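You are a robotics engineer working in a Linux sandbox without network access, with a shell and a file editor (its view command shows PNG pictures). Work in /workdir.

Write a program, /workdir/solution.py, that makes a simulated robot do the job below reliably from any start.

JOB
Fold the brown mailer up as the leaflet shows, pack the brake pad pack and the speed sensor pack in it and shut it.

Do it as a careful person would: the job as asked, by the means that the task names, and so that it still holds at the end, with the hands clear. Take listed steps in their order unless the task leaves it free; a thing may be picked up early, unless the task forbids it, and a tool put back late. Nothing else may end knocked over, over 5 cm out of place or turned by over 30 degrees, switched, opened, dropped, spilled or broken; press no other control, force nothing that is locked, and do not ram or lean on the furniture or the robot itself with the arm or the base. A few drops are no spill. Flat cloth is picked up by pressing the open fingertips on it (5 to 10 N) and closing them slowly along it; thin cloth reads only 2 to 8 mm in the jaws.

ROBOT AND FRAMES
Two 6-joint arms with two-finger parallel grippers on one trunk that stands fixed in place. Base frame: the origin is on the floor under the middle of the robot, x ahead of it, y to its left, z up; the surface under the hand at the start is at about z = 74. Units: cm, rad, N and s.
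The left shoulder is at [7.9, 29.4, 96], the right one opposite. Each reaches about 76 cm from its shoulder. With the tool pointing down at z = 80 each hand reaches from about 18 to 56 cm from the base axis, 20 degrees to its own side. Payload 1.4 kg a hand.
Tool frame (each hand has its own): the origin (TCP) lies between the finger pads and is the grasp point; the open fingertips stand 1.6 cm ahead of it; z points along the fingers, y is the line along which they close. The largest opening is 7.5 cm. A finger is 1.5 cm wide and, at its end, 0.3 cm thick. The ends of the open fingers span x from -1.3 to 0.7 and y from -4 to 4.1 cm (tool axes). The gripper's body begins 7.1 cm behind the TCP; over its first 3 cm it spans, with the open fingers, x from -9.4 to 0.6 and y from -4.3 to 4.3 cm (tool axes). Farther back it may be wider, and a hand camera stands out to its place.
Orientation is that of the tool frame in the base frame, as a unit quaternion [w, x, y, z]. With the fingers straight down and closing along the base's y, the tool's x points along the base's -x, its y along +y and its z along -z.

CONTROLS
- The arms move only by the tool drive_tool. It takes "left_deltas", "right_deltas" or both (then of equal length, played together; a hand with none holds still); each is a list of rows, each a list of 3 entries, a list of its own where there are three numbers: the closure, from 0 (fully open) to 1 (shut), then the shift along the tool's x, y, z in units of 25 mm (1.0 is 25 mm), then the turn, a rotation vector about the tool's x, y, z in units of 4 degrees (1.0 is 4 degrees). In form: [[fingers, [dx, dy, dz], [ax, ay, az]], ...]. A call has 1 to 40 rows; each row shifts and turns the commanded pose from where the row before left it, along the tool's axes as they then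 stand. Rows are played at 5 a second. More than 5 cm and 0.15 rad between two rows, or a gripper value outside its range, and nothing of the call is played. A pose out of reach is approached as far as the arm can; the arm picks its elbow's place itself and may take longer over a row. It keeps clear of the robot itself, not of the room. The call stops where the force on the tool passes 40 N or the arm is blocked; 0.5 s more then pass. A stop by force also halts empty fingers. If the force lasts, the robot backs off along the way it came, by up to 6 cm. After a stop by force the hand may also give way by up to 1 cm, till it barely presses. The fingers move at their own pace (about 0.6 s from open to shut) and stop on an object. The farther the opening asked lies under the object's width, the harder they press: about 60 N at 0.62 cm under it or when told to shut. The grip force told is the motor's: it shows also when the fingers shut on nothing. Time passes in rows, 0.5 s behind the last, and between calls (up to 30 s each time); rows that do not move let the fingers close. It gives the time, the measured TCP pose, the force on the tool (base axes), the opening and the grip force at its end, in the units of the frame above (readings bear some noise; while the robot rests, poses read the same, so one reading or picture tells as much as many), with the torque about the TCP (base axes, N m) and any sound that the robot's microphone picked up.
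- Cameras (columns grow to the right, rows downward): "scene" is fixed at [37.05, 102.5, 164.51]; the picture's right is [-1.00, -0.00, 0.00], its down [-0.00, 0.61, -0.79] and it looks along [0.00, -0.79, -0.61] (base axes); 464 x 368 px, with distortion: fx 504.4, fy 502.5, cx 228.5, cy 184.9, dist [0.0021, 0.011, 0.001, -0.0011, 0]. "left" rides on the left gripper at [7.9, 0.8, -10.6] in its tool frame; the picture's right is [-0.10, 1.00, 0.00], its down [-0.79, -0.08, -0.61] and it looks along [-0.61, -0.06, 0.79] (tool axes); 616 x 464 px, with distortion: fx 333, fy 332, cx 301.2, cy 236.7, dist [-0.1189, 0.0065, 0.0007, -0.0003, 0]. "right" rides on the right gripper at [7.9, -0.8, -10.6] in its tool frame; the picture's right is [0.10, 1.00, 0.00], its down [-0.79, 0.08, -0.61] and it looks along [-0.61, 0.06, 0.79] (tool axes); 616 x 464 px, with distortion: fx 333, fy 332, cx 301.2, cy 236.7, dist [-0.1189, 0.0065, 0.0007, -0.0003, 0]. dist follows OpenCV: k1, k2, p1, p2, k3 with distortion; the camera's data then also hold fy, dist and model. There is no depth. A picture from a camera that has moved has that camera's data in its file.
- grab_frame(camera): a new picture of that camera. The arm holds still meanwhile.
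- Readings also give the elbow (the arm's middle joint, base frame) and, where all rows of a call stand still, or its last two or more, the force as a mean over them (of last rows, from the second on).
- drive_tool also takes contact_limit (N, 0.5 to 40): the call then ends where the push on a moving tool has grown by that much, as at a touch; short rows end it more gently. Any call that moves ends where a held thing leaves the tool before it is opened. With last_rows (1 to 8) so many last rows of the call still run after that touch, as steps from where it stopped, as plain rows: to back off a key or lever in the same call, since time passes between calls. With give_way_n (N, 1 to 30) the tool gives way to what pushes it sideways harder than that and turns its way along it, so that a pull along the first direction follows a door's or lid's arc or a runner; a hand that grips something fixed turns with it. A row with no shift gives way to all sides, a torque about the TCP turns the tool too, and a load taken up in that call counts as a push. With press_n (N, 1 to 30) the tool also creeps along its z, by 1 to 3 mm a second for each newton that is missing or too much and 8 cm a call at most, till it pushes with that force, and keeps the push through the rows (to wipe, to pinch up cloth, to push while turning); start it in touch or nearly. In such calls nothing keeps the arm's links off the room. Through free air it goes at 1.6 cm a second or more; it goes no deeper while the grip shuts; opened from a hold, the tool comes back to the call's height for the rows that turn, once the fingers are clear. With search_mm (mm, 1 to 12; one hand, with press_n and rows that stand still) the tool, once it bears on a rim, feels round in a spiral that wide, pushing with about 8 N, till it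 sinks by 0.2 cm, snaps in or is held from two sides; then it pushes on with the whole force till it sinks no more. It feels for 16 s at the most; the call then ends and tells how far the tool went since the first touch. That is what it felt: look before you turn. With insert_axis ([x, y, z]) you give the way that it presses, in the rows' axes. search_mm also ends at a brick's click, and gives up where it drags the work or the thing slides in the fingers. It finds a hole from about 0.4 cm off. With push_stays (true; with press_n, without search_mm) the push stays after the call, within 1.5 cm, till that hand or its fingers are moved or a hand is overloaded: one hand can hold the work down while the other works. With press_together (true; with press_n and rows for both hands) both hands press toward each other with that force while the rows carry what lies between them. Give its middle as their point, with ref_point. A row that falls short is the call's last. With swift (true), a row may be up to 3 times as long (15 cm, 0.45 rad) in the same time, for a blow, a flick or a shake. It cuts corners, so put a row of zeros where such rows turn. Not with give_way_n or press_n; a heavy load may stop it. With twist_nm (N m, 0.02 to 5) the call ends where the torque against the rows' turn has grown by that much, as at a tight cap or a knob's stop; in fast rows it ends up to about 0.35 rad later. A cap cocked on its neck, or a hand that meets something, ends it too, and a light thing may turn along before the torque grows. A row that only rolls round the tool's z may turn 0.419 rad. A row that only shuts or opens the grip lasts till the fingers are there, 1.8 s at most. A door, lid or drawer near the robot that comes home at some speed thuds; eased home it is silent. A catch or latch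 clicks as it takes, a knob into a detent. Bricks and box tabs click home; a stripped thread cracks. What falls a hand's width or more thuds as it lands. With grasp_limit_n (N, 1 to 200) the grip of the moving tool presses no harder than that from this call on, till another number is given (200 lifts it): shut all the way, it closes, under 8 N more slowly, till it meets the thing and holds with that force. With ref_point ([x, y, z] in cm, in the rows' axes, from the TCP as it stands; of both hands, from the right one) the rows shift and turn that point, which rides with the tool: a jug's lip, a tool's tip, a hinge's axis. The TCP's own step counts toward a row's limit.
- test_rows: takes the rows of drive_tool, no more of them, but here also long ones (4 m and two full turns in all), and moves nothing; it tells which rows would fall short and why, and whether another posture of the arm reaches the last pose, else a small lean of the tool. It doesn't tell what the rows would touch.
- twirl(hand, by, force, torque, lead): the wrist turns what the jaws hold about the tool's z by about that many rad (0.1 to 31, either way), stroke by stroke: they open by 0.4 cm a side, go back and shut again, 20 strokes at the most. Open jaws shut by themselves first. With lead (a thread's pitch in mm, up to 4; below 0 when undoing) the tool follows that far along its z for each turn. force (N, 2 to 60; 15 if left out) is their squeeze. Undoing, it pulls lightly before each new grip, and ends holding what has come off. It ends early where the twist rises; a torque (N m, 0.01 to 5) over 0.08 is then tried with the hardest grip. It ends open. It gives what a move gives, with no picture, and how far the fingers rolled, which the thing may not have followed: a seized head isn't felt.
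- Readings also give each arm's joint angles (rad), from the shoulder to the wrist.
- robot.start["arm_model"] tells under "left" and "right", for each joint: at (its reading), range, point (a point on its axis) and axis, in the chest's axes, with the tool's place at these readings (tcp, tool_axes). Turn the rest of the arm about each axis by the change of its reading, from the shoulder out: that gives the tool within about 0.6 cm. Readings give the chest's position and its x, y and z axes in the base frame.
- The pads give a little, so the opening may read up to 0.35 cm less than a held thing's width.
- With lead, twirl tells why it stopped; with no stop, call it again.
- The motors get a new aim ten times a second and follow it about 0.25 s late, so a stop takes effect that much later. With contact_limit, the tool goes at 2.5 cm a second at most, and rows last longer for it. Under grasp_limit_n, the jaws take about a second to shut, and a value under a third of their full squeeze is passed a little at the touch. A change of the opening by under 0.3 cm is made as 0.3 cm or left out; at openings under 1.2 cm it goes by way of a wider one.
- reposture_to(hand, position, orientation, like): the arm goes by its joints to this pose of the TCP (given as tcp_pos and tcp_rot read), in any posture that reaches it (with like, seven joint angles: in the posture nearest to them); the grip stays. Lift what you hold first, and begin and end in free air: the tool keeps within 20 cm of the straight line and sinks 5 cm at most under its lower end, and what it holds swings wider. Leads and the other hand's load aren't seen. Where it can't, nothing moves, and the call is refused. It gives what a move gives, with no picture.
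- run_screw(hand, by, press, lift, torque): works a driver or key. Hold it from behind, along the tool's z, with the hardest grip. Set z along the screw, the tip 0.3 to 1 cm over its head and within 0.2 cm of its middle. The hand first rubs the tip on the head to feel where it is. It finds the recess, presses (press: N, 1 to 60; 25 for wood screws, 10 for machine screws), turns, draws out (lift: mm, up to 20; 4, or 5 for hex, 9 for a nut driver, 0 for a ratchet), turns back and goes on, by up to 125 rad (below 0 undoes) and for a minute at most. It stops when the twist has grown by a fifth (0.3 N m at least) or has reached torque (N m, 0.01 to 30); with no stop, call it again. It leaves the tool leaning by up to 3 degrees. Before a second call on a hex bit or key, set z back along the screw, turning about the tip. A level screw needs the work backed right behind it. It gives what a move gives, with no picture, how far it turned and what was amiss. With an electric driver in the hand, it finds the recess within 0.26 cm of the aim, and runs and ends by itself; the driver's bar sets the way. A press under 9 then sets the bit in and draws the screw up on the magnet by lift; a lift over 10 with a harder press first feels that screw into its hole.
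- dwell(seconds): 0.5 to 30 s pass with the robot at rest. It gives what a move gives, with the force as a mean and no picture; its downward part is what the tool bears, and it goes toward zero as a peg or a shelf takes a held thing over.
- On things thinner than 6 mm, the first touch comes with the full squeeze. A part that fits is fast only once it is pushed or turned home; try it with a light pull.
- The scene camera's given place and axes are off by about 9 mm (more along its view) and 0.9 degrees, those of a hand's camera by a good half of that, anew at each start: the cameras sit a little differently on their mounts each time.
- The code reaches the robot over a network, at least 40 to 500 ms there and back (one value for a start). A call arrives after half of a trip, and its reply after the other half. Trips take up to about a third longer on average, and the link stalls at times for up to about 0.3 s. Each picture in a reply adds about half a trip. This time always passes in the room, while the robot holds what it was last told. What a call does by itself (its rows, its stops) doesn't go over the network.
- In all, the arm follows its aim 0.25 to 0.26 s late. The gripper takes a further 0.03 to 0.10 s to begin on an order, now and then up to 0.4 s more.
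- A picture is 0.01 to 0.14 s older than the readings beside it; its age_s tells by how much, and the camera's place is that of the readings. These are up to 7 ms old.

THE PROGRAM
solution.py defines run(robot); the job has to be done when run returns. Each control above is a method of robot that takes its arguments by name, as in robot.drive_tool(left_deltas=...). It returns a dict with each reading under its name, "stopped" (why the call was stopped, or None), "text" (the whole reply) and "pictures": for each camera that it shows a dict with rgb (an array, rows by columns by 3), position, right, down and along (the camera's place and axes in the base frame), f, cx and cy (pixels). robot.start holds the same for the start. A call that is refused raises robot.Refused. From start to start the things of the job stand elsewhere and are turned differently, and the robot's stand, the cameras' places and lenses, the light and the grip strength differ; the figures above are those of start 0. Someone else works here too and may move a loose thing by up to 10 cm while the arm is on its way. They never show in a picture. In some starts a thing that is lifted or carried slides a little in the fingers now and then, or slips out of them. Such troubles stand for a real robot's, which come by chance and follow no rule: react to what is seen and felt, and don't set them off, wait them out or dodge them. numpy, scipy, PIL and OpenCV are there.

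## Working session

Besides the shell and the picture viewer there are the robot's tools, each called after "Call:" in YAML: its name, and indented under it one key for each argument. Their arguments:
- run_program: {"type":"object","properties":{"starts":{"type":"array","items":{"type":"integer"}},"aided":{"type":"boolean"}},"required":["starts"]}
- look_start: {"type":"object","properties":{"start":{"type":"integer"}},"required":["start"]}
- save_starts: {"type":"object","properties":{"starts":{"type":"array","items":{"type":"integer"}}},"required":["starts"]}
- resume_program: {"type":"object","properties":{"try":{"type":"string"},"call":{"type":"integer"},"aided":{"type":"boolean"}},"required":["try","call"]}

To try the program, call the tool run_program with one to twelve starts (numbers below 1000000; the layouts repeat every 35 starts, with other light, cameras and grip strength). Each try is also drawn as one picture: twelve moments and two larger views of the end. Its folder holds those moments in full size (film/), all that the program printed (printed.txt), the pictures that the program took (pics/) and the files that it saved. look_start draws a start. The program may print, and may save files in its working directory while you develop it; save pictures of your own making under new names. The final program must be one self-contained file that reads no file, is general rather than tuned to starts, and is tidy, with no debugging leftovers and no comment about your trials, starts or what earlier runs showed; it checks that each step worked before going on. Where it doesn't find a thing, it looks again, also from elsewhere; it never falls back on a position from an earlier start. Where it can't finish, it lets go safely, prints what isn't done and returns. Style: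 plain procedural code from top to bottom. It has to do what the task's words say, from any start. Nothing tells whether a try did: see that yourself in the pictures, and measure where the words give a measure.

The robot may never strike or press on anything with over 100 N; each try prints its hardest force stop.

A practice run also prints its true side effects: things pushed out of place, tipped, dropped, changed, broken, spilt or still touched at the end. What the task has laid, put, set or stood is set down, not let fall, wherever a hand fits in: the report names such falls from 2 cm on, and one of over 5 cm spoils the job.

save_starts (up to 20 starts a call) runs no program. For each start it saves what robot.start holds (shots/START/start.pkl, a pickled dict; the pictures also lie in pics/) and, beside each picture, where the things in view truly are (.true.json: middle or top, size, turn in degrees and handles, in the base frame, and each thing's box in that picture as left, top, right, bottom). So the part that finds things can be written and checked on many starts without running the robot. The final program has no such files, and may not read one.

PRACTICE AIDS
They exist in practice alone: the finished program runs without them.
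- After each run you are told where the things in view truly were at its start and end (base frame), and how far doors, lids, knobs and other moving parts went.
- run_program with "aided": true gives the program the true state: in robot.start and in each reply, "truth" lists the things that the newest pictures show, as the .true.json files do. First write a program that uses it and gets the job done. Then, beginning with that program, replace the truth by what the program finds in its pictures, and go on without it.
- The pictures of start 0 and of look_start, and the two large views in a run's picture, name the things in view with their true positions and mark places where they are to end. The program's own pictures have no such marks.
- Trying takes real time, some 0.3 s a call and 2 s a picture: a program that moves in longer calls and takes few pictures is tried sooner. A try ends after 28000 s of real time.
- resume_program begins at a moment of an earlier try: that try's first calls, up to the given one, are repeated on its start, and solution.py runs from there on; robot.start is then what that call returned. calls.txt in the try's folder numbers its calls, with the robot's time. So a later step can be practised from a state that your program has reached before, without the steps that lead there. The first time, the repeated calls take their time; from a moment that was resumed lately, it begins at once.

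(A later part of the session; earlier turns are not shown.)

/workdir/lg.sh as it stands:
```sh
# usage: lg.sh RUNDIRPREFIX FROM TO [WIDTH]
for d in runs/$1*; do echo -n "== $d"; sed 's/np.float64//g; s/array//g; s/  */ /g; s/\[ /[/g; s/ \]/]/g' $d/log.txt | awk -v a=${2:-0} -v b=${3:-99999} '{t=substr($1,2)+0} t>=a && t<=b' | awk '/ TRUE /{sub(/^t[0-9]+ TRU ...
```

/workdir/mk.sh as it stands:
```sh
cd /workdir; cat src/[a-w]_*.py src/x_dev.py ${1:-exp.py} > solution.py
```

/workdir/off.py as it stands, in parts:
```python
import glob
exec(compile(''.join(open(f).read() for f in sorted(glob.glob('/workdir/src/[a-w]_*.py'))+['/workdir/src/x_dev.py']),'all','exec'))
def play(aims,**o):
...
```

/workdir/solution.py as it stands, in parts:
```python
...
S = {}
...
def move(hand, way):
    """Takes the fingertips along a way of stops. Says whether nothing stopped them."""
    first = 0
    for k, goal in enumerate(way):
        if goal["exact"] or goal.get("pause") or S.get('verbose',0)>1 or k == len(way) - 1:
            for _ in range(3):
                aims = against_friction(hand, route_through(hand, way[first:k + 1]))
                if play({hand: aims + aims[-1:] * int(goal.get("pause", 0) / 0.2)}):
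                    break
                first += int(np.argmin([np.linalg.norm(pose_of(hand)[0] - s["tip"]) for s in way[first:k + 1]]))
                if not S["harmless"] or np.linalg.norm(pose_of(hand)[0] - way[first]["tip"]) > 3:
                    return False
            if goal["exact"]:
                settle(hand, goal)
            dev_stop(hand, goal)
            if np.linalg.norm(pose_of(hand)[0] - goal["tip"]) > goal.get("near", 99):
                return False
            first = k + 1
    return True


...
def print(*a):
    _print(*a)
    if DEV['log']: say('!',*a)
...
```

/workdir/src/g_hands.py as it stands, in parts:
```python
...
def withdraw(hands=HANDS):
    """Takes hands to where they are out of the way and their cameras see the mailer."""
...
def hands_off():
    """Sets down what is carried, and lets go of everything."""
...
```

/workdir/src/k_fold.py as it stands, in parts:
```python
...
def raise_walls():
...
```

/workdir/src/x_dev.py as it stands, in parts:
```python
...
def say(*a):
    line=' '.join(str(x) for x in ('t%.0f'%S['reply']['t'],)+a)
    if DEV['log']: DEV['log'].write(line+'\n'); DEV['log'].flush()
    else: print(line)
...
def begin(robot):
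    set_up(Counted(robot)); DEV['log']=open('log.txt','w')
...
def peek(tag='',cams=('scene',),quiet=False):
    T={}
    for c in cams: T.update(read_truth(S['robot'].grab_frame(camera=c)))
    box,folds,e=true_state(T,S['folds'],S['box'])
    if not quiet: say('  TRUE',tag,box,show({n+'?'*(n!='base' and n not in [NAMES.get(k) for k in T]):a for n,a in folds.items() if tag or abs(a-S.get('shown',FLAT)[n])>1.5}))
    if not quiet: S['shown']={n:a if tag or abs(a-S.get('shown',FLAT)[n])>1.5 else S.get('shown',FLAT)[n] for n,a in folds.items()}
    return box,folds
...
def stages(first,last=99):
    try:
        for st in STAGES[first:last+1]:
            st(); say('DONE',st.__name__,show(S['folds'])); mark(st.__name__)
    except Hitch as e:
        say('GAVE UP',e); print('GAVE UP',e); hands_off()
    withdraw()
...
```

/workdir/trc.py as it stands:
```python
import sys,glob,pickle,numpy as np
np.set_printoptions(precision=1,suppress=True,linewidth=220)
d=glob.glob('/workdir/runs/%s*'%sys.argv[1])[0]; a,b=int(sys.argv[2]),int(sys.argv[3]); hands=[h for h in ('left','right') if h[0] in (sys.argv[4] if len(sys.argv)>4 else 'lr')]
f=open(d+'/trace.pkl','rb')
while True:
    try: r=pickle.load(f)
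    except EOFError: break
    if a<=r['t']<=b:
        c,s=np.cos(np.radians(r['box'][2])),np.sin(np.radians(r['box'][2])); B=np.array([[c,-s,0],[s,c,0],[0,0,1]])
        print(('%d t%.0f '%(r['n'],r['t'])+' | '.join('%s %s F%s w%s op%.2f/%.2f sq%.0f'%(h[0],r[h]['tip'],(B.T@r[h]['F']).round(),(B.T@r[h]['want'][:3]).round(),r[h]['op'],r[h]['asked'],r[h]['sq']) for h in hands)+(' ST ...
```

Call:
resume_program:
  try: "114_start6"
  call: 169
  aided: true

```text
start 6: the program ran to its end; ended at 554 s after 99 calls; force stops 1, the hardest at 40 N; side effects: none; picture: runs/120_start6/film.png
truly, at the start (base frame, cm): brown mailer middle [43.7, -11.3, 74.1], turned -117.0 degrees; brake pad pack middle [55.4, 14.2, 74.8], turned -55.0 degrees; brown mailer inside top [44.1, -11.5, 74.3], turned -117.0 degrees; speed sensor pack middle [52.9, -39.2, 74.8], turned 157.0 degrees; brown mailer right inner wall middle [35.2, -27.9, 74.1], turned to 0.0 degrees (shut 90.0, open 0.0); folded riding shorts middle [48.8, 69.0, 76.4], turned -89.0 degrees; brown mailer right wall top middle [36.7, -25.1, 74.1], turned to 0.0 degrees (shut 90.0, open 0.0); folded riding shorts middle [48.1, 69.3, 74.8], turned -91.0 degrees; brown mailer right outer wall middle [38.1, -22.2, 74.1], turned to -0.0 degrees (shut 90.0, open 0.0); brown mailer right back ear middle [46.0, -25.4, 74.1], turned to 0.0 degrees (shut 90.0, open 0.0)
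truly, at the end (base frame, cm): brown mailer middle [41.7, -0.9, 74.2], turned -92.0 degrees; brake pad pack middle [38.5, 41.8, 74.8], turned 20.0 degrees; brown mailer inside top [42.1, -0.9, 74.3], turned -92.0 degrees; speed sensor pack middle [36.1, -47.7, 74.8], turned 150.0 degrees; brown mailer right lid wing middle [52.1, -11.5, 84.3], turned to 0.3 degrees (shut 90.0, open 0.0); brown mailer left inner wall middle [42.3, 17.8, 74.2], turned to -0.0 degrees (shut 90.0, open 0.0); brown mailer right inner wall middle [41.1, -19.5, 74.1], turned to 1.2 degrees (shut 90.0, open 0.0); brown mailer left lid wing middle [52.8, 9.1, 84.3], turned to 0.4 degrees (shut 90.0, open 0.0); brown mailer left front ear middle [35.9, 10.8, 76.9], turned to -6.5 degrees (shut 90.0, open 0.0); brown mailer right front ear middle [35.1, -12.1, 76.9], turned to -6.5 degrees (shut 90.0, open 0.0); brown mailer right wall top middle [41.2, -16.4, 74.2], turned to -1.2 degrees (shut 90.0, open 0.0); brown mailer left wall top middle [42.2, 14.6, 74.2], turned to 0.0 degrees (shut 90.0, open 0.0); brown mailer right back ear middle [48.2, -12.6, 76.6], turned to 0.1 degrees (shut 90.0, open 0.0); brown mailer right outer wall middle [41.3, -13.1, 74.2], turned to 0.1 degrees (shut 90.0, open 0.0); brown mailer left outer wall middle [42.1, 11.4, 74.2], turned to 0.0 degrees (shut 90.0, open 0.0); brown mailer left back ear middle [48.9, 10.4, 76.6], turned to 0.6 degrees (shut 90.0, open 0.0)
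truly, parts that move: brown mailer right inner wall turns from 90 (shut) to 0 (open) degrees: 0 at the start, 0 to 1.6 on the way, 1.2 at the end; brown mailer right wall top turns from 90 (shut) to 0 (open) degrees: 0 at the start, -1.3 to 0 on the way, -1.2 at the end; brown mailer right outer wall turns from 90 (shut) to 0 (open) degrees: -0 at the start, -0.5 to 2.6 on the way, 0.1 at the end; brown mailer right back ear turns from 90 (shut) to 0 (open) degrees: 0 at the start, -0.9 to 1.3 on the way, 0.1 at the end; brown mailer tuck flap turns from 90 (shut) to 0 (open) degrees: 0.1 at the start, 0.1 to 0.1 on the way, 0.1 at the end; brown mailer left lid wing turns from 90 (shut) to 0 (open) degrees: 0.2 at the start, 0.2 to 0.4 on the way, 0.4 at the end; brown mailer lid turns from 90 (shut) to 0 (open) degrees: 0 at the start, 0 to 1.2 on the way, -0 at the end; brown mailer right front ear turns from 90 (shut) to 0 (open) degrees: 0.1 at the start, -18.9 to 0.1 on the way, -6.5 at the end
```

```bash
cd /workdir; sh lg.sh 120 0 9999 200; cat src/h_find.py src/i_packs.py
```

```text
== runs/120_start6
t365 plan left 0.43 [0. 0. 0.] tilt90 az130 | [-3. 9.2 0.] tilt15 az-60
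t370 obs173 lr 0.90 [42.9 -2. -207.6] err[0.5 0. -0.] 
t385 obs181 l 0.67 [42.9 -2.1 -209.] err[0.4 -0.1 -1.5] back=34/34 base=34/34 
t431 obs201 lr 0.93 [43. -2. -208.1] err[0.4 0. 0.] back=64/63 front=62/64 base=0/0  M201
t431 plan left 1.00 [0. 0. 0.] tilt90 az100 
t437 obs204 lr 0.93 [43.1 -2.1 -208.] err[0.5 -0.1 0.2] 
t460 obs220 lr 0.94 [41.6 -0.7 -125.5] err[0.4 -0.1 0.]  M220
t460 plan left 1.00 [0. 0. 0.] tilt90 az100 
t472 obs224 lr 0.92 [41.4 -0.6 -125.5] err[0.2 -0. 0.] 
t491 obs236 lr 0.93 [41.8 -1.1 -90.9] err[0.4 -0.1 -0.1]  M236
t491 plan left 1.00 [0. 0. 0.] tilt25 az90 | [17. 3.5 0.] tilt28 az-150
t501 obs239 lr 0.86 [41.8 -1.1 -91.] err[0.5 -0.2 -0.2] 
t514 obs245 l 0.68 [41.9 -1.2 -91.1] err[0.6 -0.2 -0.3] 
t553 obs268 lr 0.92 [42.1 -1. -92.] err[0.4 -0.1 -0.1]  M268
t553 DONE fold_front_and_back front=85 back=63 fe+=-7 fe-=-7 M268


# ---------------------------------------------------------------- finding things

def from_above(views):
    """Maps of the table's plane: light, yellow, red, card, and whether it was seen."""
    total = np.zeros((5,) + GRID.shape[:2])
    for view in views:
        uv, rays = project(view, GRID), GRID - view["p"]
        ahead = rays @ view["R"][:, 2] > 0.55 * np.linalg.norm(rays, axis=-1)
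        weight = ahead * (sample(view["clear"], uv) > 0.99) * (40 / np.linalg.norm(rays, axis=-1)) ** 6
        total += weight * np.array([sample(view[layer], uv) for layer in ("light", "yellow", "red", "card")] + [1 + 0 * weight])
    return total / (total[4] + 1e-9)


def look_round(headings):
    """Views from high up; each hand turns outward through some headings for as long as it sees the table go on.

    An arm that has leaves close before its camera swings no farther out from then on.
    """
    def high(hand, heading, pitch):
        swing = min(heading, 0.25, S[hand]["outmost"])
        return posture_stop(hand, [swing, -0.2 * pitch, 1.68 - 0.6 * pitch, 1.46 - 0.2 * pitch, pitch * np.sin(heading - swing), heading - swing])

    for hand in sorted(HANDS, key=lambda hand: SIDE[hand] * pose_of(hand)[0][1]):
        travel(hand, high(hand, headings[0], 0))
    views = []
    for hand in HANDS:
        for k, heading in enumerate(headings):
            ahead = ([6, 30] + np.outer(range(25, 50), [np.cos(heading), np.sin(heading)])) * [1, SIDE[hand]]
            light, _, _, _, seen = from_above(views)
            if k and np.mean(((light > -0.9) * seen)[cell(ahead)]) < 0.25 or heading > S[hand]["outmost"] + 1.5:
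                break
            for pitch in (0.36, 0) if k % 2 else (0, 0.36):
                travel(hand, high(hand, heading, pitch))
                views.append(look(hand))
            if heading < 0 and np.mean((views[-1]["red"] < -0.25) & (views[-1]["yellow"] > 0.2)) > 0.035:
                S[hand]["outmost"] = min(heading, S[hand]["outmost"])
    return [developed(view) for view in views]


def find_blank(views):
    """The pose at which the flat blank's shape covers the most card, and how well it matches there."""
    _, _, _, card, seen = from_above(views)
    votes, found = (np.clip(4 * card - 2, -1, 1) * seen).astype(np.float32), []
    for heading in range(-180, 180, 4):
        shape = np.zeros((260, 260), np.float32)
        for panel in PANELS.values():
            corners = panel["corners"] @ turn("z", heading)[:2, :2].T
            cv2.fillPoly(shape, [(4 * corners[:, ::-1] + 130).astype(np.int32)], 1)
        shape = cv2.resize(shape, (65, 65), interpolation=cv2.INTER_AREA)
        match = cv2.filter2D(votes, -1, shape, borderType=cv2.BORDER_CONSTANT) / shape.sum()
        found.append((match.max(), *GRID.reshape(-1, 3)[match.argmax(), :2], heading))
    return np.array(max(found)[1:]), max(found)[0]


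def map_table(views):
    """Notes how far each place is inside the table's edge, and how far from things that are no part of the job."""
    light, yellow, red, _, seen = from_above(views)
    blank = np.min([gap for _, gap in gaps_to_card(to_mailer(GRID), FLAT)], 0) < 2.5
    plain = (light > -0.5) & (seen > 0.5) & (np.hypot(yellow, red) < 0.09)
    S["inside"] = -distance_out(hull_of(largest(opened(plain | blank & (yellow > 0.2), 5))))
    foreign = opened(~blank & (yellow > 0.12) & (yellow > red), 2)
    count, labels = cv2.connectedComponents(grown(foreign, 13).astype(np.uint8))
    things = [hull_of(foreign & (labels == k)) for k in range(1, count) if foreign[labels == k].sum() > 40]
    S["apart"] = distance_out(np.any(things + [0 * blank], 0)) - 4


def sight_pack(name, view, floor=TABLE, slack=0.1):
    """A pack's pose from the outline of its colour in a view, with by how many cm that misses."""
    pixels = np.argwhere(view["paints"][name])[:, ::-1]
    if len(pixels) < 40:
        return {"miss": 99}
    rays = rays_through(view, pixels) @ view["R"].T
    places = view["p"] + rays * ((floor + 1.5 - view["p"][2]) / np.minimum(rays[:, 2:], -0.01))
    near = (np.linalg.norm(places - view["p"], axis=1) < 90) & ((S["inside"][cell(places)] > -3) | (floor > TABLE))
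    near &= near.any() and np.linalg.norm(places - np.median(places[near], 0), axis=1) < 9
    if near.sum() < 40:
        return {"miss": 99}
    ways = np.array([np.cos(np.arange(24) * np.pi / 12), np.sin(np.arange(24) * np.pi / 12)])
    extent, middle = (pixels[near] @ ways).max(0) - 0.4, places[near].mean(0)
    pixel, sights = np.linalg.norm(middle - view["p"]) / view["f"], []

    def misses(x, size):
        corners = (np.array(list(np.ndindex(2, 2, 2))) - [0.5, 0.5, 0]) * size @ turn("z", x[3]).T + x[:3]
        return np.r_[((project(view, corners) @ ways).max(0) - extent) * pixel, 0.2 * (x[2] - floor) / slack]

    for size in (PACKS[name], PACKS[name][[0, 2, 1]]):
        for yaw in (0, 60, 120):
            best = least_squares(misses, [*middle[:2], floor, yaw], x_scale=[1, 1, 1, 15], max_nfev=15, args=(size,))
            sights.append({"at": best.x[:3], "yaw": best.x[3], "size": size, "miss": np.sqrt(np.mean(best.fun ** 2)) + pixel + 0.1 * (size[2] > 2)})
    return min(sights, key=lambda sight: sight["miss"])


def note_pack(name, views):
    """Notes where a pack lies, if one of some views shows it well; else it counts as lost."""
    sight = min([sight_pack(name, view) for view in views], key=lambda sight: sight["miss"])
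    S["packs"].pop(name, None)
    if sight["miss"] < 0.8:
        S["packs"][name] = sight
    return name in S["packs"]


SWEEPS = ((-0.8, -0.05, 0.7), (-0.45, 0.3, 1.05, 1.8))


def survey():
    """Finds the blank, the table and the packs, and with the blank as a gauge the arms' errors."""
    views, unknown = [], S["spread"]
    for headings in SWEEPS:
        views += look_round(headings)
        S["box"], match = find_blank(views)
        S["spread"] = unknown
        if match > 0.35 and track(views, stir=2.5):
            for hand in HANDS:
                fit_fingers(hand, [view for view in views if view["hand"] == hand])
            views = [developed(view) for view in views]
            map_table(views)
            if all([note_pack(name, views) for name in PACKS]):
                return
        S["box"] = np.array([200.0, 0, 0])
    raise Hitch("could not find the mailer and both packs")


# ---------------------------------------------------------------- the packs

def at_pack(x, y, yaw, height, **more):
    """The stop of a hand over a pack that lies, in the mailer's frame, with its length along a heading."""
    return stop([x, y, 0.45 + height], turn("z", yaw - 90), sway=0.03, **more)


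def pose_in_mailer(pack):
    return np.r_[to_mailer(pack["at"])[:2], pack["yaw"] - S["box"][2]]


def find_pack(name):
    """Makes sure that a pack's place is known, by looking from here or else from elsewhere."""
    if name in S["packs"] or note_pack(name, [look(hand) for hand in HANDS]) or note_pack(name, views_round(2)):
        return
    if not any(note_pack(name, look_round(headings)) for headings in SWEEPS):
        raise Hitch("the %s is not to be seen" % name)


def taking_way(name, pose, height):
    width, more = S["packs"][name]["size"][1], dict(grip=(name,), touch=("base",))
    gape = min(width + 2.6, JAW)
    return [at_pack(*pose, 7, opening=gape), at_pack(*pose, 2.6, opening=gape, exact=0.25, **more),
            at_pack(*pose, 0.1, opening=gape, step=0.4, pause=0.2, near=1.1, **more), at_pack(*pose, 0.1, opening=width - 0.55, rows=4, pause=0.2, **more),
            at_pack(*pose, height, opening=width - 0.55, **more)]


def putting_way(name, pose, floor, height):
    width, more = S["packs"][name]["size"][1], dict(grip=(name,), touch=("base",))
    way = [at_pack(*pose, z, opening=width - 0.55, exact=0.25, **more) for z in (height, floor + 1.1)]
    way[1]["near"] = 1.2
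    way.append(at_pack(*pose, floor, opening=width - 0.55, step=0.4, **more))
    return way + [at_pack(*pose, z, opening=width + 0.9, **more) for z in (floor, floor + 1, max(height, 8))]


def between(a, b):
    """Some stops on the straight way from one stop to another."""
    return [dict(a, tip=a["tip"] + t * (b["tip"] - a["tip"]), R=a["R"] @ spin(t * unspin(a["R"].T @ b["R"]))) for t in (0.25, 0.5, 0.75)]


def plan_carry(name, goals, height):
    """How a hand takes a pack to the first of some goals (x, y, heading, floor) that it can: (plan, turn, goal), or None."""
    start, options = pose_in_mailer(S["packs"][name]), shifted(straddles([1, 0, 0], np.arange(-45, 46, 2.5)), [(0, -1, 0, 0)])
    takes = [(half, taking_way(name, start + [0, 0, half], height)) for half in (0, 180)]
    takes = [(half, way) for half, way in takes if any(rate(hand, way, options, 1) for hand in HANDS)]
    for goal in goals if takes else []:
        plans = [(best_plan(way + between(way[-1], put[0]) * (height < 5) + put, options), half, goal)
                 for half, way in takes for put in [putting_way(name, goal[:3], goal[3], height)]]
        plans = [plan for plan in plans if plan[0] and plan[0]["score"] > 0.15]
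        if plans:
            return max(plans, key=lambda plan: plan[0]["score"] - plan[0]["cost"])


def carry_pack(name, plan, half, goal, height):
    """Takes a pack, as it is seen from above it, and sets it down, as it is seen in the hand."""
    hand, expected = plan["hand"], pose_in_mailer(S["packs"][name]) + [0, 0, half]
    dev_plan(plan)
    travel(hand, in_room(plan, taking_way(name, expected, height))[0])
    if not note_pack(name, [look(hand)]):
        raise Hitch("the pack is not where it was")
    change = pose_in_mailer(S["packs"][name]) - expected
    change[2] = wrap(2 * change[2]) / 2
    if np.abs(change * [1, 1, 0.2]).max() > 3:
        raise Hitch("the pack has moved")
    take, put = taking_way(name, expected + change, height), putting_way(name, goal[:3], goal[3], height)
    del S["packs"][name]
    go(plan, take[1:-1])
    if abs(S[hand]["opening"] - take[-1]["opening"] - 0.4) > 0.7 or S[hand]["squeeze"] < 8:
        raise Hitch("the fingers did not close on the pack")
    S[hand]["load"] = 3.5
    go(plan, take[-1:])
    if height > 5:
        travel(hand, in_room(plan, put)[0])
        view = look(hand)
        track([view, look(OTHER[hand])])
        tip = pose_of(hand)[0]
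        sight = sight_pack(name, developed(view), tip[2] - 0.55, 0.5)
        slid = to_mailer(sight["at"]) - to_mailer(tip) + plan["shift"] + [0, 0, 0.55] if sight["miss"] < 0.5 else np.zeros(3)
        slid[1] -= np.clip(slid[1], -0.2, 0.7)
        dev_note("slid", slid, sight)
        put = [dict(s, tip=s["tip"] - np.clip(slid, [0, -3, -1], [0, 3, 0])) for s in put]
    go(plan, put[:1])
    if S[hand]["squeeze"] < 8:
        raise Hitch("the pack has slipped out")
    go(plan, put[1:3])
    S[hand]["load"] = 0.0
    go(plan, [dict(put[3], rows=3)] + put[4:])


def slide_pack(name, toward, aside=0.0):
    """A fingertip, pressing on a pack so far from its middle, slides it by a step in the mailer's frame."""
    pack = S["packs"][name]
    end, more = turn("z", pose_in_mailer(pack)[2])[:, 0], dict(grip=(name,), sway=0.03)
    top = to_mailer(pack["at"]) + pack["size"][2] * UP + aside * end * np.sign(end @ toward)
    way = [stop(top + 6 * UP, **more), stop(top + UP, exact=0.3, **more), stop(top, step=0.3, **more), stop(top, force=-5 * UP, **more),
           stop(top + toward, force=3 * unit(toward) - 5 * UP, step=0.8, **more), stop(top + toward, **more), stop(top + toward + 6 * UP, **more)]
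    plan = choose(way, pokes([1, 0], range(0, 360, 30), (0, 20, 35, 50), 0))
    del S["packs"][name]
    travel(plan["hand"], in_room(plan, way)[0])
    go(plan, way[1:])


def draw_nearer(name):
    """Slides a pack that no hand can take toward the nearer arm."""
    at = S["packs"][name]["at"]
    toward = np.array([36, 22 * np.sign(at[1]), at[2]]) - at
    slide_pack(name, toward * min(1, 11 / np.linalg.norm(toward)) @ box_frame(S["box"])[1], 1.5)


def in_the_way(places):
    """Whether packs at some places would be in the way of the mailer or the hands."""
    return np.min([np.linalg.norm(places[..., :2] - middle, axis=-1) for middle in S["needed"]], 0) < 31


def park(name):
    """Sets a pack aside, where it is out of the way and easy to take again."""
    find_pack(name)
    places, goals = GRID[::3, ::3].reshape(-1, 3), []
    reach = places[:, :2] - np.c_[6 + 0 * places[:, 0], 30 * np.sign(places[:, 1])]
    cost = np.linalg.norm(places - S["packs"][name]["at"], axis=1) / 4 + np.abs(np.linalg.norm(reach, axis=1) - 36)
    fine = (S["inside"][cell(places)] > 7) & (S["apart"][cell(places)] > 7) & ~in_the_way(places) & (cost < 45) & (places[:, 0] > 8)
    for other, pack in S["packs"].items():
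        fine &= (other == name) | (np.linalg.norm(places - pack["at"], axis=1) > 13)
    for shift in ((2.5, 0, 0), (-2.5, 0, 0), (0, 2.5, 0), (0, -2.5, 0)):
        fine &= ~in_the_way(places + shift)
    for k in [k for k in np.argsort(cost) if fine[k]][:60:2]:
        goals.append(np.r_[to_mailer(places[k])[:2], np.degrees(np.arctan2(reach[k, 1], reach[k, 0])) - S["box"][2], 0.0])
    carry = plan_carry(name, goals, 2.8)
    if carry:
        carry_pack(name, *carry, 2.8)
    else:
        draw_nearer(name)
    find_pack(name)


def in_box(name):
    return name in S["packs"] and (np.abs(to_mailer(S["packs"][name]["at"])) < [7, 3.2, 2.6]).all()


def stowed(name):
    """Whether a pack lies in the box and leaves room for the tuck behind the front wall."""
    return in_box(name) and to_mailer(S["packs"][name]["at"])[1] - PACKS[name][0] / 2 > -5.0


def put_in(name, side):
    """Lays a pack in one half of the box."""
    find_pack(name)
    if stowed(name):
        return
    if in_box(name):
        slide_pack(name, np.array([0, 0.8 - to_mailer(S["packs"][name]["at"])[1], 0]))
    else:
        carry = plan_carry(name, [np.array([2.95 * side, 0.5, 90, 0.3])], 9)
        if not carry:
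            return park(name) if near_to(S["home"], 1.5) else carry_box(S["home"])
        carry_pack(name, *carry, 9)
    withdraw()
    find_pack(name)
```

```bash
cd /workdir; cat > final.py <<'E'
import glob,re,subprocess
s=''.join(open(f).read() for f in sorted(glob.glob('/workdir/src/[a-w]_*.py')))
s=s.replace(" or S.get('verbose',0)>1","")
s=re.sub(r'(?m)^ *dev_\w+\(.*\)\n','',s)
s=re.sub(r'\n{4,}','\n\n\n',s)
assert 'dev_' not in s and 'verbose' not in s
compile(s,'solution.py','exec')
open('/workdir/solution.py','w').write(s)
open('/workdir/old/final_last.py','w').write(s)
print(len(s.split('\n')),'lines')
E
python3 final.py; python3 -m pyflakes solution.py 2>&1 | head
```

```text
2039 lines
python3.13: No module named pyflakes
```

Call:
run_program:
  starts: [2]

```text
start 2: the program ran to its end; ended at 286 s after 160 calls; force stops 1, the hardest at 40 N; side effects: none; picture: runs/121_start2/film.png
truly, at the start (base frame, cm): brown mailer middle [52.5, -7.0, 74.1], turned 73.0 degrees; brake pad pack middle [43.0, 28.3, 74.8], turned -77.0 degrees; brown mailer inside top [52.1, -6.9, 74.3], turned 73.0 degrees; speed sensor pack middle [32.5, -28.8, 74.8], turned -44.0 degrees; brown mailer left back ear middle [41.0, -15.5, 74.1], turned to 0.0 degrees (shut 90.0, open 0.0); brown mailer left lid wing middle [33.1, -11.8, 74.1], turned to 0.0 degrees (shut 90.0, open 0.0); brown mailer right lid wing middle [39.3, 7.9, 74.1], turned to 0.0 degrees (shut 90.0, open 0.0); brown mailer tuck flap middle [28.6, 0.4, 74.1], turned to -0.0 degrees (shut 90.0, open 0.0); brown mailer left wall top middle [47.8, -21.8, 74.1], turned to 0.0 degrees (shut 90.0, open 0.0); brown mailer left outer wall middle [48.8, -18.7, 74.1],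 turned to -0.0 degrees (shut 90.0, open 0.0); brown mailer lid middle [36.3, -2.0, 74.1], turned to -0.0 degrees (shut 90.0, open 0.0); brown mailer left inner wall middle [46.9, -24.8, 74.1], turned to 0.0 degrees (shut 90.0, open 0.0); brown mailer back wall middle [44.3, -4.5, 74.1], turned to -0.0 degrees (shut 90.0, open 0.0); brown mailer right back ear middle [47.9, 6.4, 74.1], turned to 0.0 degrees (shut 90.0, open 0.0); brown mailer left front ear middle [57.1, -20.5, 74.1], turned to -0.0 degrees (shut 90.0, open 0.0); brown mailer right outer wall middle [56.1, 4.7, 74.1], turned to -0.0 degrees (shut 90.0, open 0.0)
truly, at the end (base frame, cm): brown mailer middle [35.9, 8.5, 78.0], turned 35.0 degrees; brake pad pack middle [39.7, 42.0, 74.8], turned -161.0 degrees; brown mailer inside top [35.7, 8.8, 77.8], turned 35.0 degrees; speed sensor pack middle [40.4, -41.9, 74.8], turned -19.0 degrees; brown mailer left front ear middle [30.1, -3.2, 83.6], turned to 0.0 degrees (shut 90.0, open 0.0); brown mailer right front ear middle [48.9, 10.1, 83.6], turned to 0.0 degrees (shut 90.0, open 0.0); brown mailer right lid wing middle [35.3, 27.2, 74.2], turned to 0.6 degrees (shut 90.0, open 0.0); brown mailer right outer wall middle [45.9, 15.6, 78.0], turned to 0.7 degrees (shut 90.0, open 0.0); brown mailer right wall top middle [48.5, 17.5, 78.0], turned to 0.0 degrees (shut 90.0, open 0.0); brown mailer right inner wall middle [51.1, 19.3, 78.1], turned to 0.0 degrees (shut 90.0, open 0.0); brown mailer right back ear middle [41.2, 20.8, 74.2], turned to 1.3 degrees (shut 90.0, open 0.0); brown mailer lid middle [26.9, 21.1, 74.2], turned to 0.5 degrees (shut 90.0, open 0.0); brown mailer front wall middle [39.5, 3.3, 83.7], turned to 1.4 degrees (shut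 90.0, open 0.0); brown mailer back wall middle [31.8, 14.3, 74.2], turned to 41.5 degrees (shut 90.0, open 0.0); brown mailer tuck flap middle [22.3, 27.7, 74.2], turned to 0.2 degrees (shut 90.0, open 0.0); brown mailer left wall top middle [23.2, -0.4, 78.0], turned to 0.1 degrees (shut 90.0, open 0.0)
truly, parts that move: brown mailer left back ear turns from 90 (shut) to 0 (open) degrees: 0 at the start, 0 to 1.4 on the way, 1.3 at the end; brown mailer left lid wing turns from 90 (shut) to 0 (open) degrees: 0 at the start, 0 to 1.3 on the way, 1.3 at the end; brown mailer right lid wing turns from 90 (shut) to 0 (open) degrees: 0 at the start, 0 to 0.6 on the way, 0.6 at the end; brown mailer tuck flap turns from 90 (shut) to 0 (open) degrees: -0 at the start, -0 to 0.2 on the way, 0.2 at the end; brown mailer left wall top turns from 90 (shut) to 0 (open) degrees: 0 at the start, 0 to 0.2 on the way, 0.1 at the end; brown mailer left outer wall turns from 90 (shut) to 0 (open) degrees: -0 at the start, -0 to 2.7 on the way, 0.7 at the end; brown mailer lid turns from 90 (shut) to 0 (open) degrees: -0 at the start, -0 to 0.6 on the way, 0.5 at the end; brown mailer left inner wall turns from 90 (shut) to 0 (open) degrees: 0 at the start, 0 to 0 on the way, -0 at the end
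raise the front and back walls: the right hand was held up
raise the front and back walls: the hands find no room for this
raise the front and back walls: the hands find no room for this
raise the front and back walls: the hands find no room for this
Stopped: could not raise the front and back walls. Not done: fold front and back, fold ears, fold sides, pack both, fold lid, shut lid.
```

```bash
cd /workdir; tail -32 runs/121_start2/calls.txt | awk '{printf "%s:%s%s ",$1,$2,substr($4,1,1)}'; ls runs/121_start2/film; cat > exp.py <<'E'
def run(robot):
    begin(robot); stages(0,0)
    S.update(verbose=2,only='none')
    try:
        raise_walls()
    except Hitch as e: say(e); peek('x',('scene','left','right')); hands_off()
    withdraw(); peek('end',('left','right'))
E
sh mk.sh
```

```text
129:238.6d 130:240.2d 131:241.8d 132:243.5d 133:244.9d 134:248.2d 135:250.7d 136:250.8g 137:252.6d 138:253.4d 139:254.2d 140:255.1d 141:255.9d 142:257.5d 143:261.7d 144:262.6d 145:264.0d 146:265.4d 147:266.2d 148:267.7d 149:269.1d 150:272.9d 151:278.6d 152:278.7g 153:278.8g 154:282.8d 155:282.9g 156:283.1g 157:284.1g 158:284.3g 159:285.3g 160:285.5g 00_0s.png
01_17s.png
02_29s.png
03_52s.png
04_71s.png
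05_88s.png
06_109s.png
07_147s.png
08_179s.png
09_218s.png
10_243s.png
11_286s.png
```

Call:
run_program:
  starts: [2]
  aided: true

```text
start 2: the program ran to its end; ended at 303 s after 172 calls; force stops 0; side effects: none; picture: runs/122_start2/film.png
truly, at the start (base frame, cm): brown mailer middle [52.5, -7.0, 74.1], turned 73.0 degrees; brake pad pack middle [43.0, 28.3, 74.8], turned -77.0 degrees; brown mailer inside top [52.1, -6.9, 74.3], turned 73.0 degrees; speed sensor pack middle [32.5, -28.8, 74.8], turned -44.0 degrees; brown mailer left back ear middle [41.0, -15.5, 74.1], turned to 0.0 degrees (shut 90.0, open 0.0); brown mailer left lid wing middle [33.1, -11.8, 74.1], turned to 0.0 degrees (shut 90.0, open 0.0); brown mailer right lid wing middle [39.3, 7.9, 74.1], turned to 0.0 degrees (shut 90.0, open 0.0); brown mailer tuck flap middle [28.6, 0.4, 74.1], turned to -0.0 degrees (shut 90.0, open 0.0); brown mailer left wall top middle [47.8, -21.8, 74.1], turned to 0.0 degrees (shut 90.0, open 0.0); brown mailer left outer wall middle [48.8, -18.7, 74.1], turned to -0.0 degrees (shut 90.0, open 0.0); brown mailer lid middle [36.3, -2.0, 74.1], turned to -0.0 degrees (shut 90.0, open 0.0); brown mailer left inner wall middle [46.9, -24.8, 74.1], turned to 0.0 degrees (shut 90.0, open 0.0); brown mailer back wall middle [44.3, -4.5, 74.1], turned to -0.0 degrees (shut 90.0, open 0.0); brown mailer right back ear middle [47.9, 6.4, 74.1], turned to 0.0 degrees (shut 90.0, open 0.0); brown mailer left front ear middle [57.1, -20.5, 74.1], turned to -0.0 degrees (shut 90.0, open 0.0); brown mailer right outer wall middle [56.1, 4.7, 74.1], turned to -0.0 degrees (shut 90.0, open 0.0)
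truly, at the end (base frame, cm): brown mailer middle [42.3, -0.4, 74.1], turned 34.0 degrees; brake pad pack middle [39.8, 42.0, 74.8], turned -161.0 degrees; brown mailer inside top [42.1, 0.0, 74.3], turned 34.0 degrees; speed sensor pack middle [40.1, -41.7, 74.8], turned -20.0 degrees; brown mailer tuck flap middle [34.5, 11.1, 91.6], turned to 0.2 degrees (shut 90.0, open 0.0); brown mailer right lid wing middle [44.9, 14.1, 84.5], turned to 1.4 degrees (shut 90.0, open 0.0); brown mailer lid middle [36.4, 8.2, 84.4], turned to 0.1 degrees (shut 90.0, open 0.0); brown mailer left front ear middle [36.8, -12.6, 76.6], turned to 0.0 degrees (shut 90.0, open 0.0); brown mailer right back ear middle [47.9, 11.7, 76.7], turned to 1.3 degrees (shut 90.0, open 0.0); brown mailer left lid wing middle [27.9, 2.4, 84.5], turned to 0.5 degrees (shut 90.0, open 0.0); brown mailer back wall middle [38.4, 5.3, 76.8], turned to 64.8 degrees (shut 90.0, open 0.0); brown mailer front wall middle [46.3, -6.1, 76.7], turned to 62.1 degrees (shut 90.0, open 0.0); brown mailer left inner wall middle [26.9, -10.9, 74.2], turned to -0.0 degrees (shut 90.0, open 0.0); brown mailer left wall top middle [29.5, -9.1, 74.2], turned to 0.2 degrees (shut 90.0, open 0.0); brown mailer left outer wall middle [32.2, -7.3, 74.2], turned to 0.3 degrees (shut 90.0, open 0.0); brown mailer right outer wall middle [52.4, 6.6, 74.2], turned to 0.3 degrees (shut 90.0, open 0.0)
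truly, parts that move: brown mailer left back ear turns from 90 (shut) to 0 (open) degrees: 0 at the start, -1 to 0.7 on the way, 0.1 at the end; brown mailer left lid wing turns from 90 (shut) to 0 (open) degrees: 0 at the start, 0 to 0.5 on the way, 0.5 at the end; brown mailer right lid wing turns from 90 (shut) to 0 (open) degrees: 0 at the start, 0 to 1.4 on the way, 1.4 at the end; brown mailer tuck flap turns from 90 (shut) to 0 (open) degrees: -0 at the start, -0 to 0.2 on the way, 0.2 at the end; brown mailer left wall top turns from 90 (shut) to 0 (open) degrees: 0 at the start, 0 to 0.2 on the way, 0.2 at the end; brown mailer left outer wall turns from 90 (shut) to 0 (open) degrees: -0 at the start, -2.9 to 2.2 on the way, 0.3 at the end; brown mailer lid turns from 90 (shut) to 0 (open) degrees: -0 at the start, -0 to 0.6 on the way, 0.1 at the end; brown mailer left inner wall turns from 90 (shut) to 0 (open) degrees: 0 at the start, 0 to 0 on the way, -0 at the end
```

```bash
cd /workdir; sh lg.sh 122 190 9999 200; python3 trc.py 122 255 330
```

```text
== runs/122_start2
t203 obs109 lllllrrrrr 0.94 [41.9 -0.3 33.8] err[-0.1 -0.1 -0.1] 
t203 DONE lay_out  M109
t203 plan right 1.00 [0. 0. 0.] tilt90 az60 | [3. 9.2 0.] tilt28 az-120
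t210 obs112 lr 0.91 [42. -0.3 33.8] err[-0.1 -0.2 -0.1] 
t222 obs119 r 0.71 [42. -0.3 33.4] err[-0. -0. -0.3] 
t250 obs139 r 0.74 [42. -0.3 34.6] err[0.1 -0.1 1.1] back=16/17 base=18/17  => end [42.3 -0.4 34.4] front=62 back=65
144 t256 l [3.2 9.2 0.3] F[-1 2 24] w[0 0 -20] op0.00/0.00 sq40 | r [0 -7.1 4] F[1 1 -0] w[0 0 0] op0.40/0.00 sq8
145 t257 l [3.2 9.2 0.3] F[-1 3 25] w[0 0 -20] op0.00/0.00 sq40 | r [-0 -6.3 6.1] F[9 -6 -3] w[0 1 2] op0.22/0.00 sq55
146 t259 l [3.2 9.2 0.3] F[0 3 24] w[0 0 -20] op0.00/0.00 sq40 | r [0 -4.2 9.3] F[7 -5 -4] w[0 1 2] op0.22/0.00 sq56
147 t260 l [3.1 9.3 0.3] F[-1 3 26] w[0 0 -20] op0.00/0.00 sq41 | r [-0 -1.1 11.7] F[10 -4 -3] w[0 2 1] op0.22/0.00 sq55
148 t262 l [3.1 9.3 0.4] F[0 2 26] w[0 0 -20] op0.00/0.00 sq40 | r [-0.2 2.6 13] F[1 -5 1] w[0 5 -7] op0.22/0.00 sq55
149 t263 l [3 9.2 0.3] F[1 2 25] w[0 0 -20] op0.00/0.00 sq40 | r [-0.2 6.4 13.1] F[-4 -5 14] w[0 4 -15] op0.22/0.00 sq54
150 t265 l [3 9 0.6] F[1 0 3] w[0 0 0] op0.00/0.00 sq40 | r [-0.3 6.4 13.1] F[-5 -4 13] w[0 4 -15] op0.22/0.00 sq56
151 t266 l [4 10.5 6.5] F[-1 -0 -5] w[0 0 0] op0.00/0.00 sq40 | r [-0.3 6.5 13.1] F[-5 -4 14] w[0 4 -15] op0.22/0.00 sq56
152 t270 l [12 23.6 25.2] F[-0 -0 -4] w[0 0 0] op7.45/7.50 sq0 | r [-0.3 6.5 13.1] F[-6 -4 13] w[0 4 -15] op0.22/0.00 sq55
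153 t272 l [12.1 23.6 25.2] F[-0 0 -5] w[0 0 0] op7.45/7.50 sq0 | r [-0.3 9.9 12.6] F[-3 -1 14] w[0 2 -15] op0.22/0.00 sq55
154 t273 l [12 23.6 25.2] F[0 -1 -4] w[0 0 0] op7.45/7.50 sq0 | r [-0.4 12.7 10.5] F[-6 -2 7] w[-0 -1 -15] op0.22/0.00 sq55
155 t276 l [12.1 23.6 25.3] F[-1 0 -4] w[0 0 0] op7.45/7.50 sq0 | r [-0.5 11.9 9.3] F[-8 -7 5] w[-0 -4 -13] op0.22/0.00 sq55
156 t277 l [12.1 23.6 25.3] F[1 1 -5] w[0 0 0] op7.45/7.50 sq0 | r [-0.9 6.5 12] F[8 4 4] w[0 0 -8] op0.22/0.00 sq55
157 t279 l [12.1 23.6 25.3] F[-0 0 -4] w[0 0 0] op7.45/7.50 sq0 | r [-0.3 2.3 13.3] F[8 1 4] w[0 0 -4] op0.22/0.00 sq55
158 t280 l [12.1 23.6 25.3] F[0 -0 -6] w[0 0 0] op7.45/7.50 sq0 | r [-0.3 -1.5 13.1] F[-1 -2 12] w[0 0 -2] op0.22/0.00 sq55
159 t282 l [12.1 23.6 25.3] F[2 1 -4] w[0 0 0] op7.45/7.50 sq0 | r [0.1 -4.2 10.4] F[-7 3 3] w[0 0 0] op0.22/0.00 sq55
160 t283 l [12.1 23.6 25.3] F[1 1 -4] w[0 0 0] op7.45/7.50 sq0 | r [0.1 -6.4 7] F[-7 4 5] w[0 0 0] op0.22/0.00 sq55
161 t285 l [12.2 23.6 25.4] F[1 -0 -4] w[0 0 0] op7.45/7.50 sq0 | r [-0.1 -7 1.6] F[1 -1 5] w[0 0 -4] op0.22/0.00 sq55
162 t286 l [12.2 23.6 25.4] F[2 1 -3] w[0 0 0] op7.45/7.50 sq0 | r [-0.2 -6.2 2] F[7 -3 2] w[0 0 -6] op0.22/0.00 sq55
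163 t288 l [12.2 23.6 25.4] F[3 1 -4] w[0 0 0] op7.45/7.50 sq0 | r [-0.1 -4.9 2.1] F[7 -0 0] w[0 0 -6] op0.22/0.00 sq55
164 t291 l [12.2 23.6 25.5] F[2 1 -4] w[0 0 0] op7.45/7.50 sq0 | r [0.2 -3.6 2] F[-8 -3 8] w[0 0 -6] op0.22/0.00 sq55
165 t292 l [12.2 23.6 25.5] F[1 0 -3] w[0 0 0] op7.45/7.50 sq0 | r [0.2 -5.4 2.2] F[7 1 -1] w[0 0 -4] op0.22/0.00 sq55
166 t294 l [12.2 23.6 25.5] F[2 -0 -2] w[0 0 0] op7.45/7.50 sq0 | r [0.4 -7 2.3] F[-8 3 2] w[0 0 0] op0.22/0.00 sq55
167 t295 l [12.2 23.6 25.5] F[2 0 -4] w[0 0 0] op7.45/7.50 sq0 | r [0.3 -6.6 2.4] F[-7 2 2] w[0 0 0] op0.22/0.00 sq55
168 t296 l [12.2 23.6 25.5] F[2 1 -3] w[0 0 0] op7.45/7.50 sq0 | r [0.3 -6.6 2.4] F[0 0 0] w[0 0 0] op4.00/4.00 sq0
169 t298 l [12.2 23.6 25.5] F[2 0 -2] w[0 0 0] op7.45/7.50 sq0 | r [-2.7 -9 7.4] F[8 -2 -2] w[0 0 0] op4.00/4.00 sq0
170 t302 l [12.2 23.6 25.6] F[2 1 -2] w[0 0 0] op7.45/7.50 sq0 | r [-17.5 -19.6 25.3] F[0 1 -5] w[0 0 0] op7.49/7.50 sq0
```

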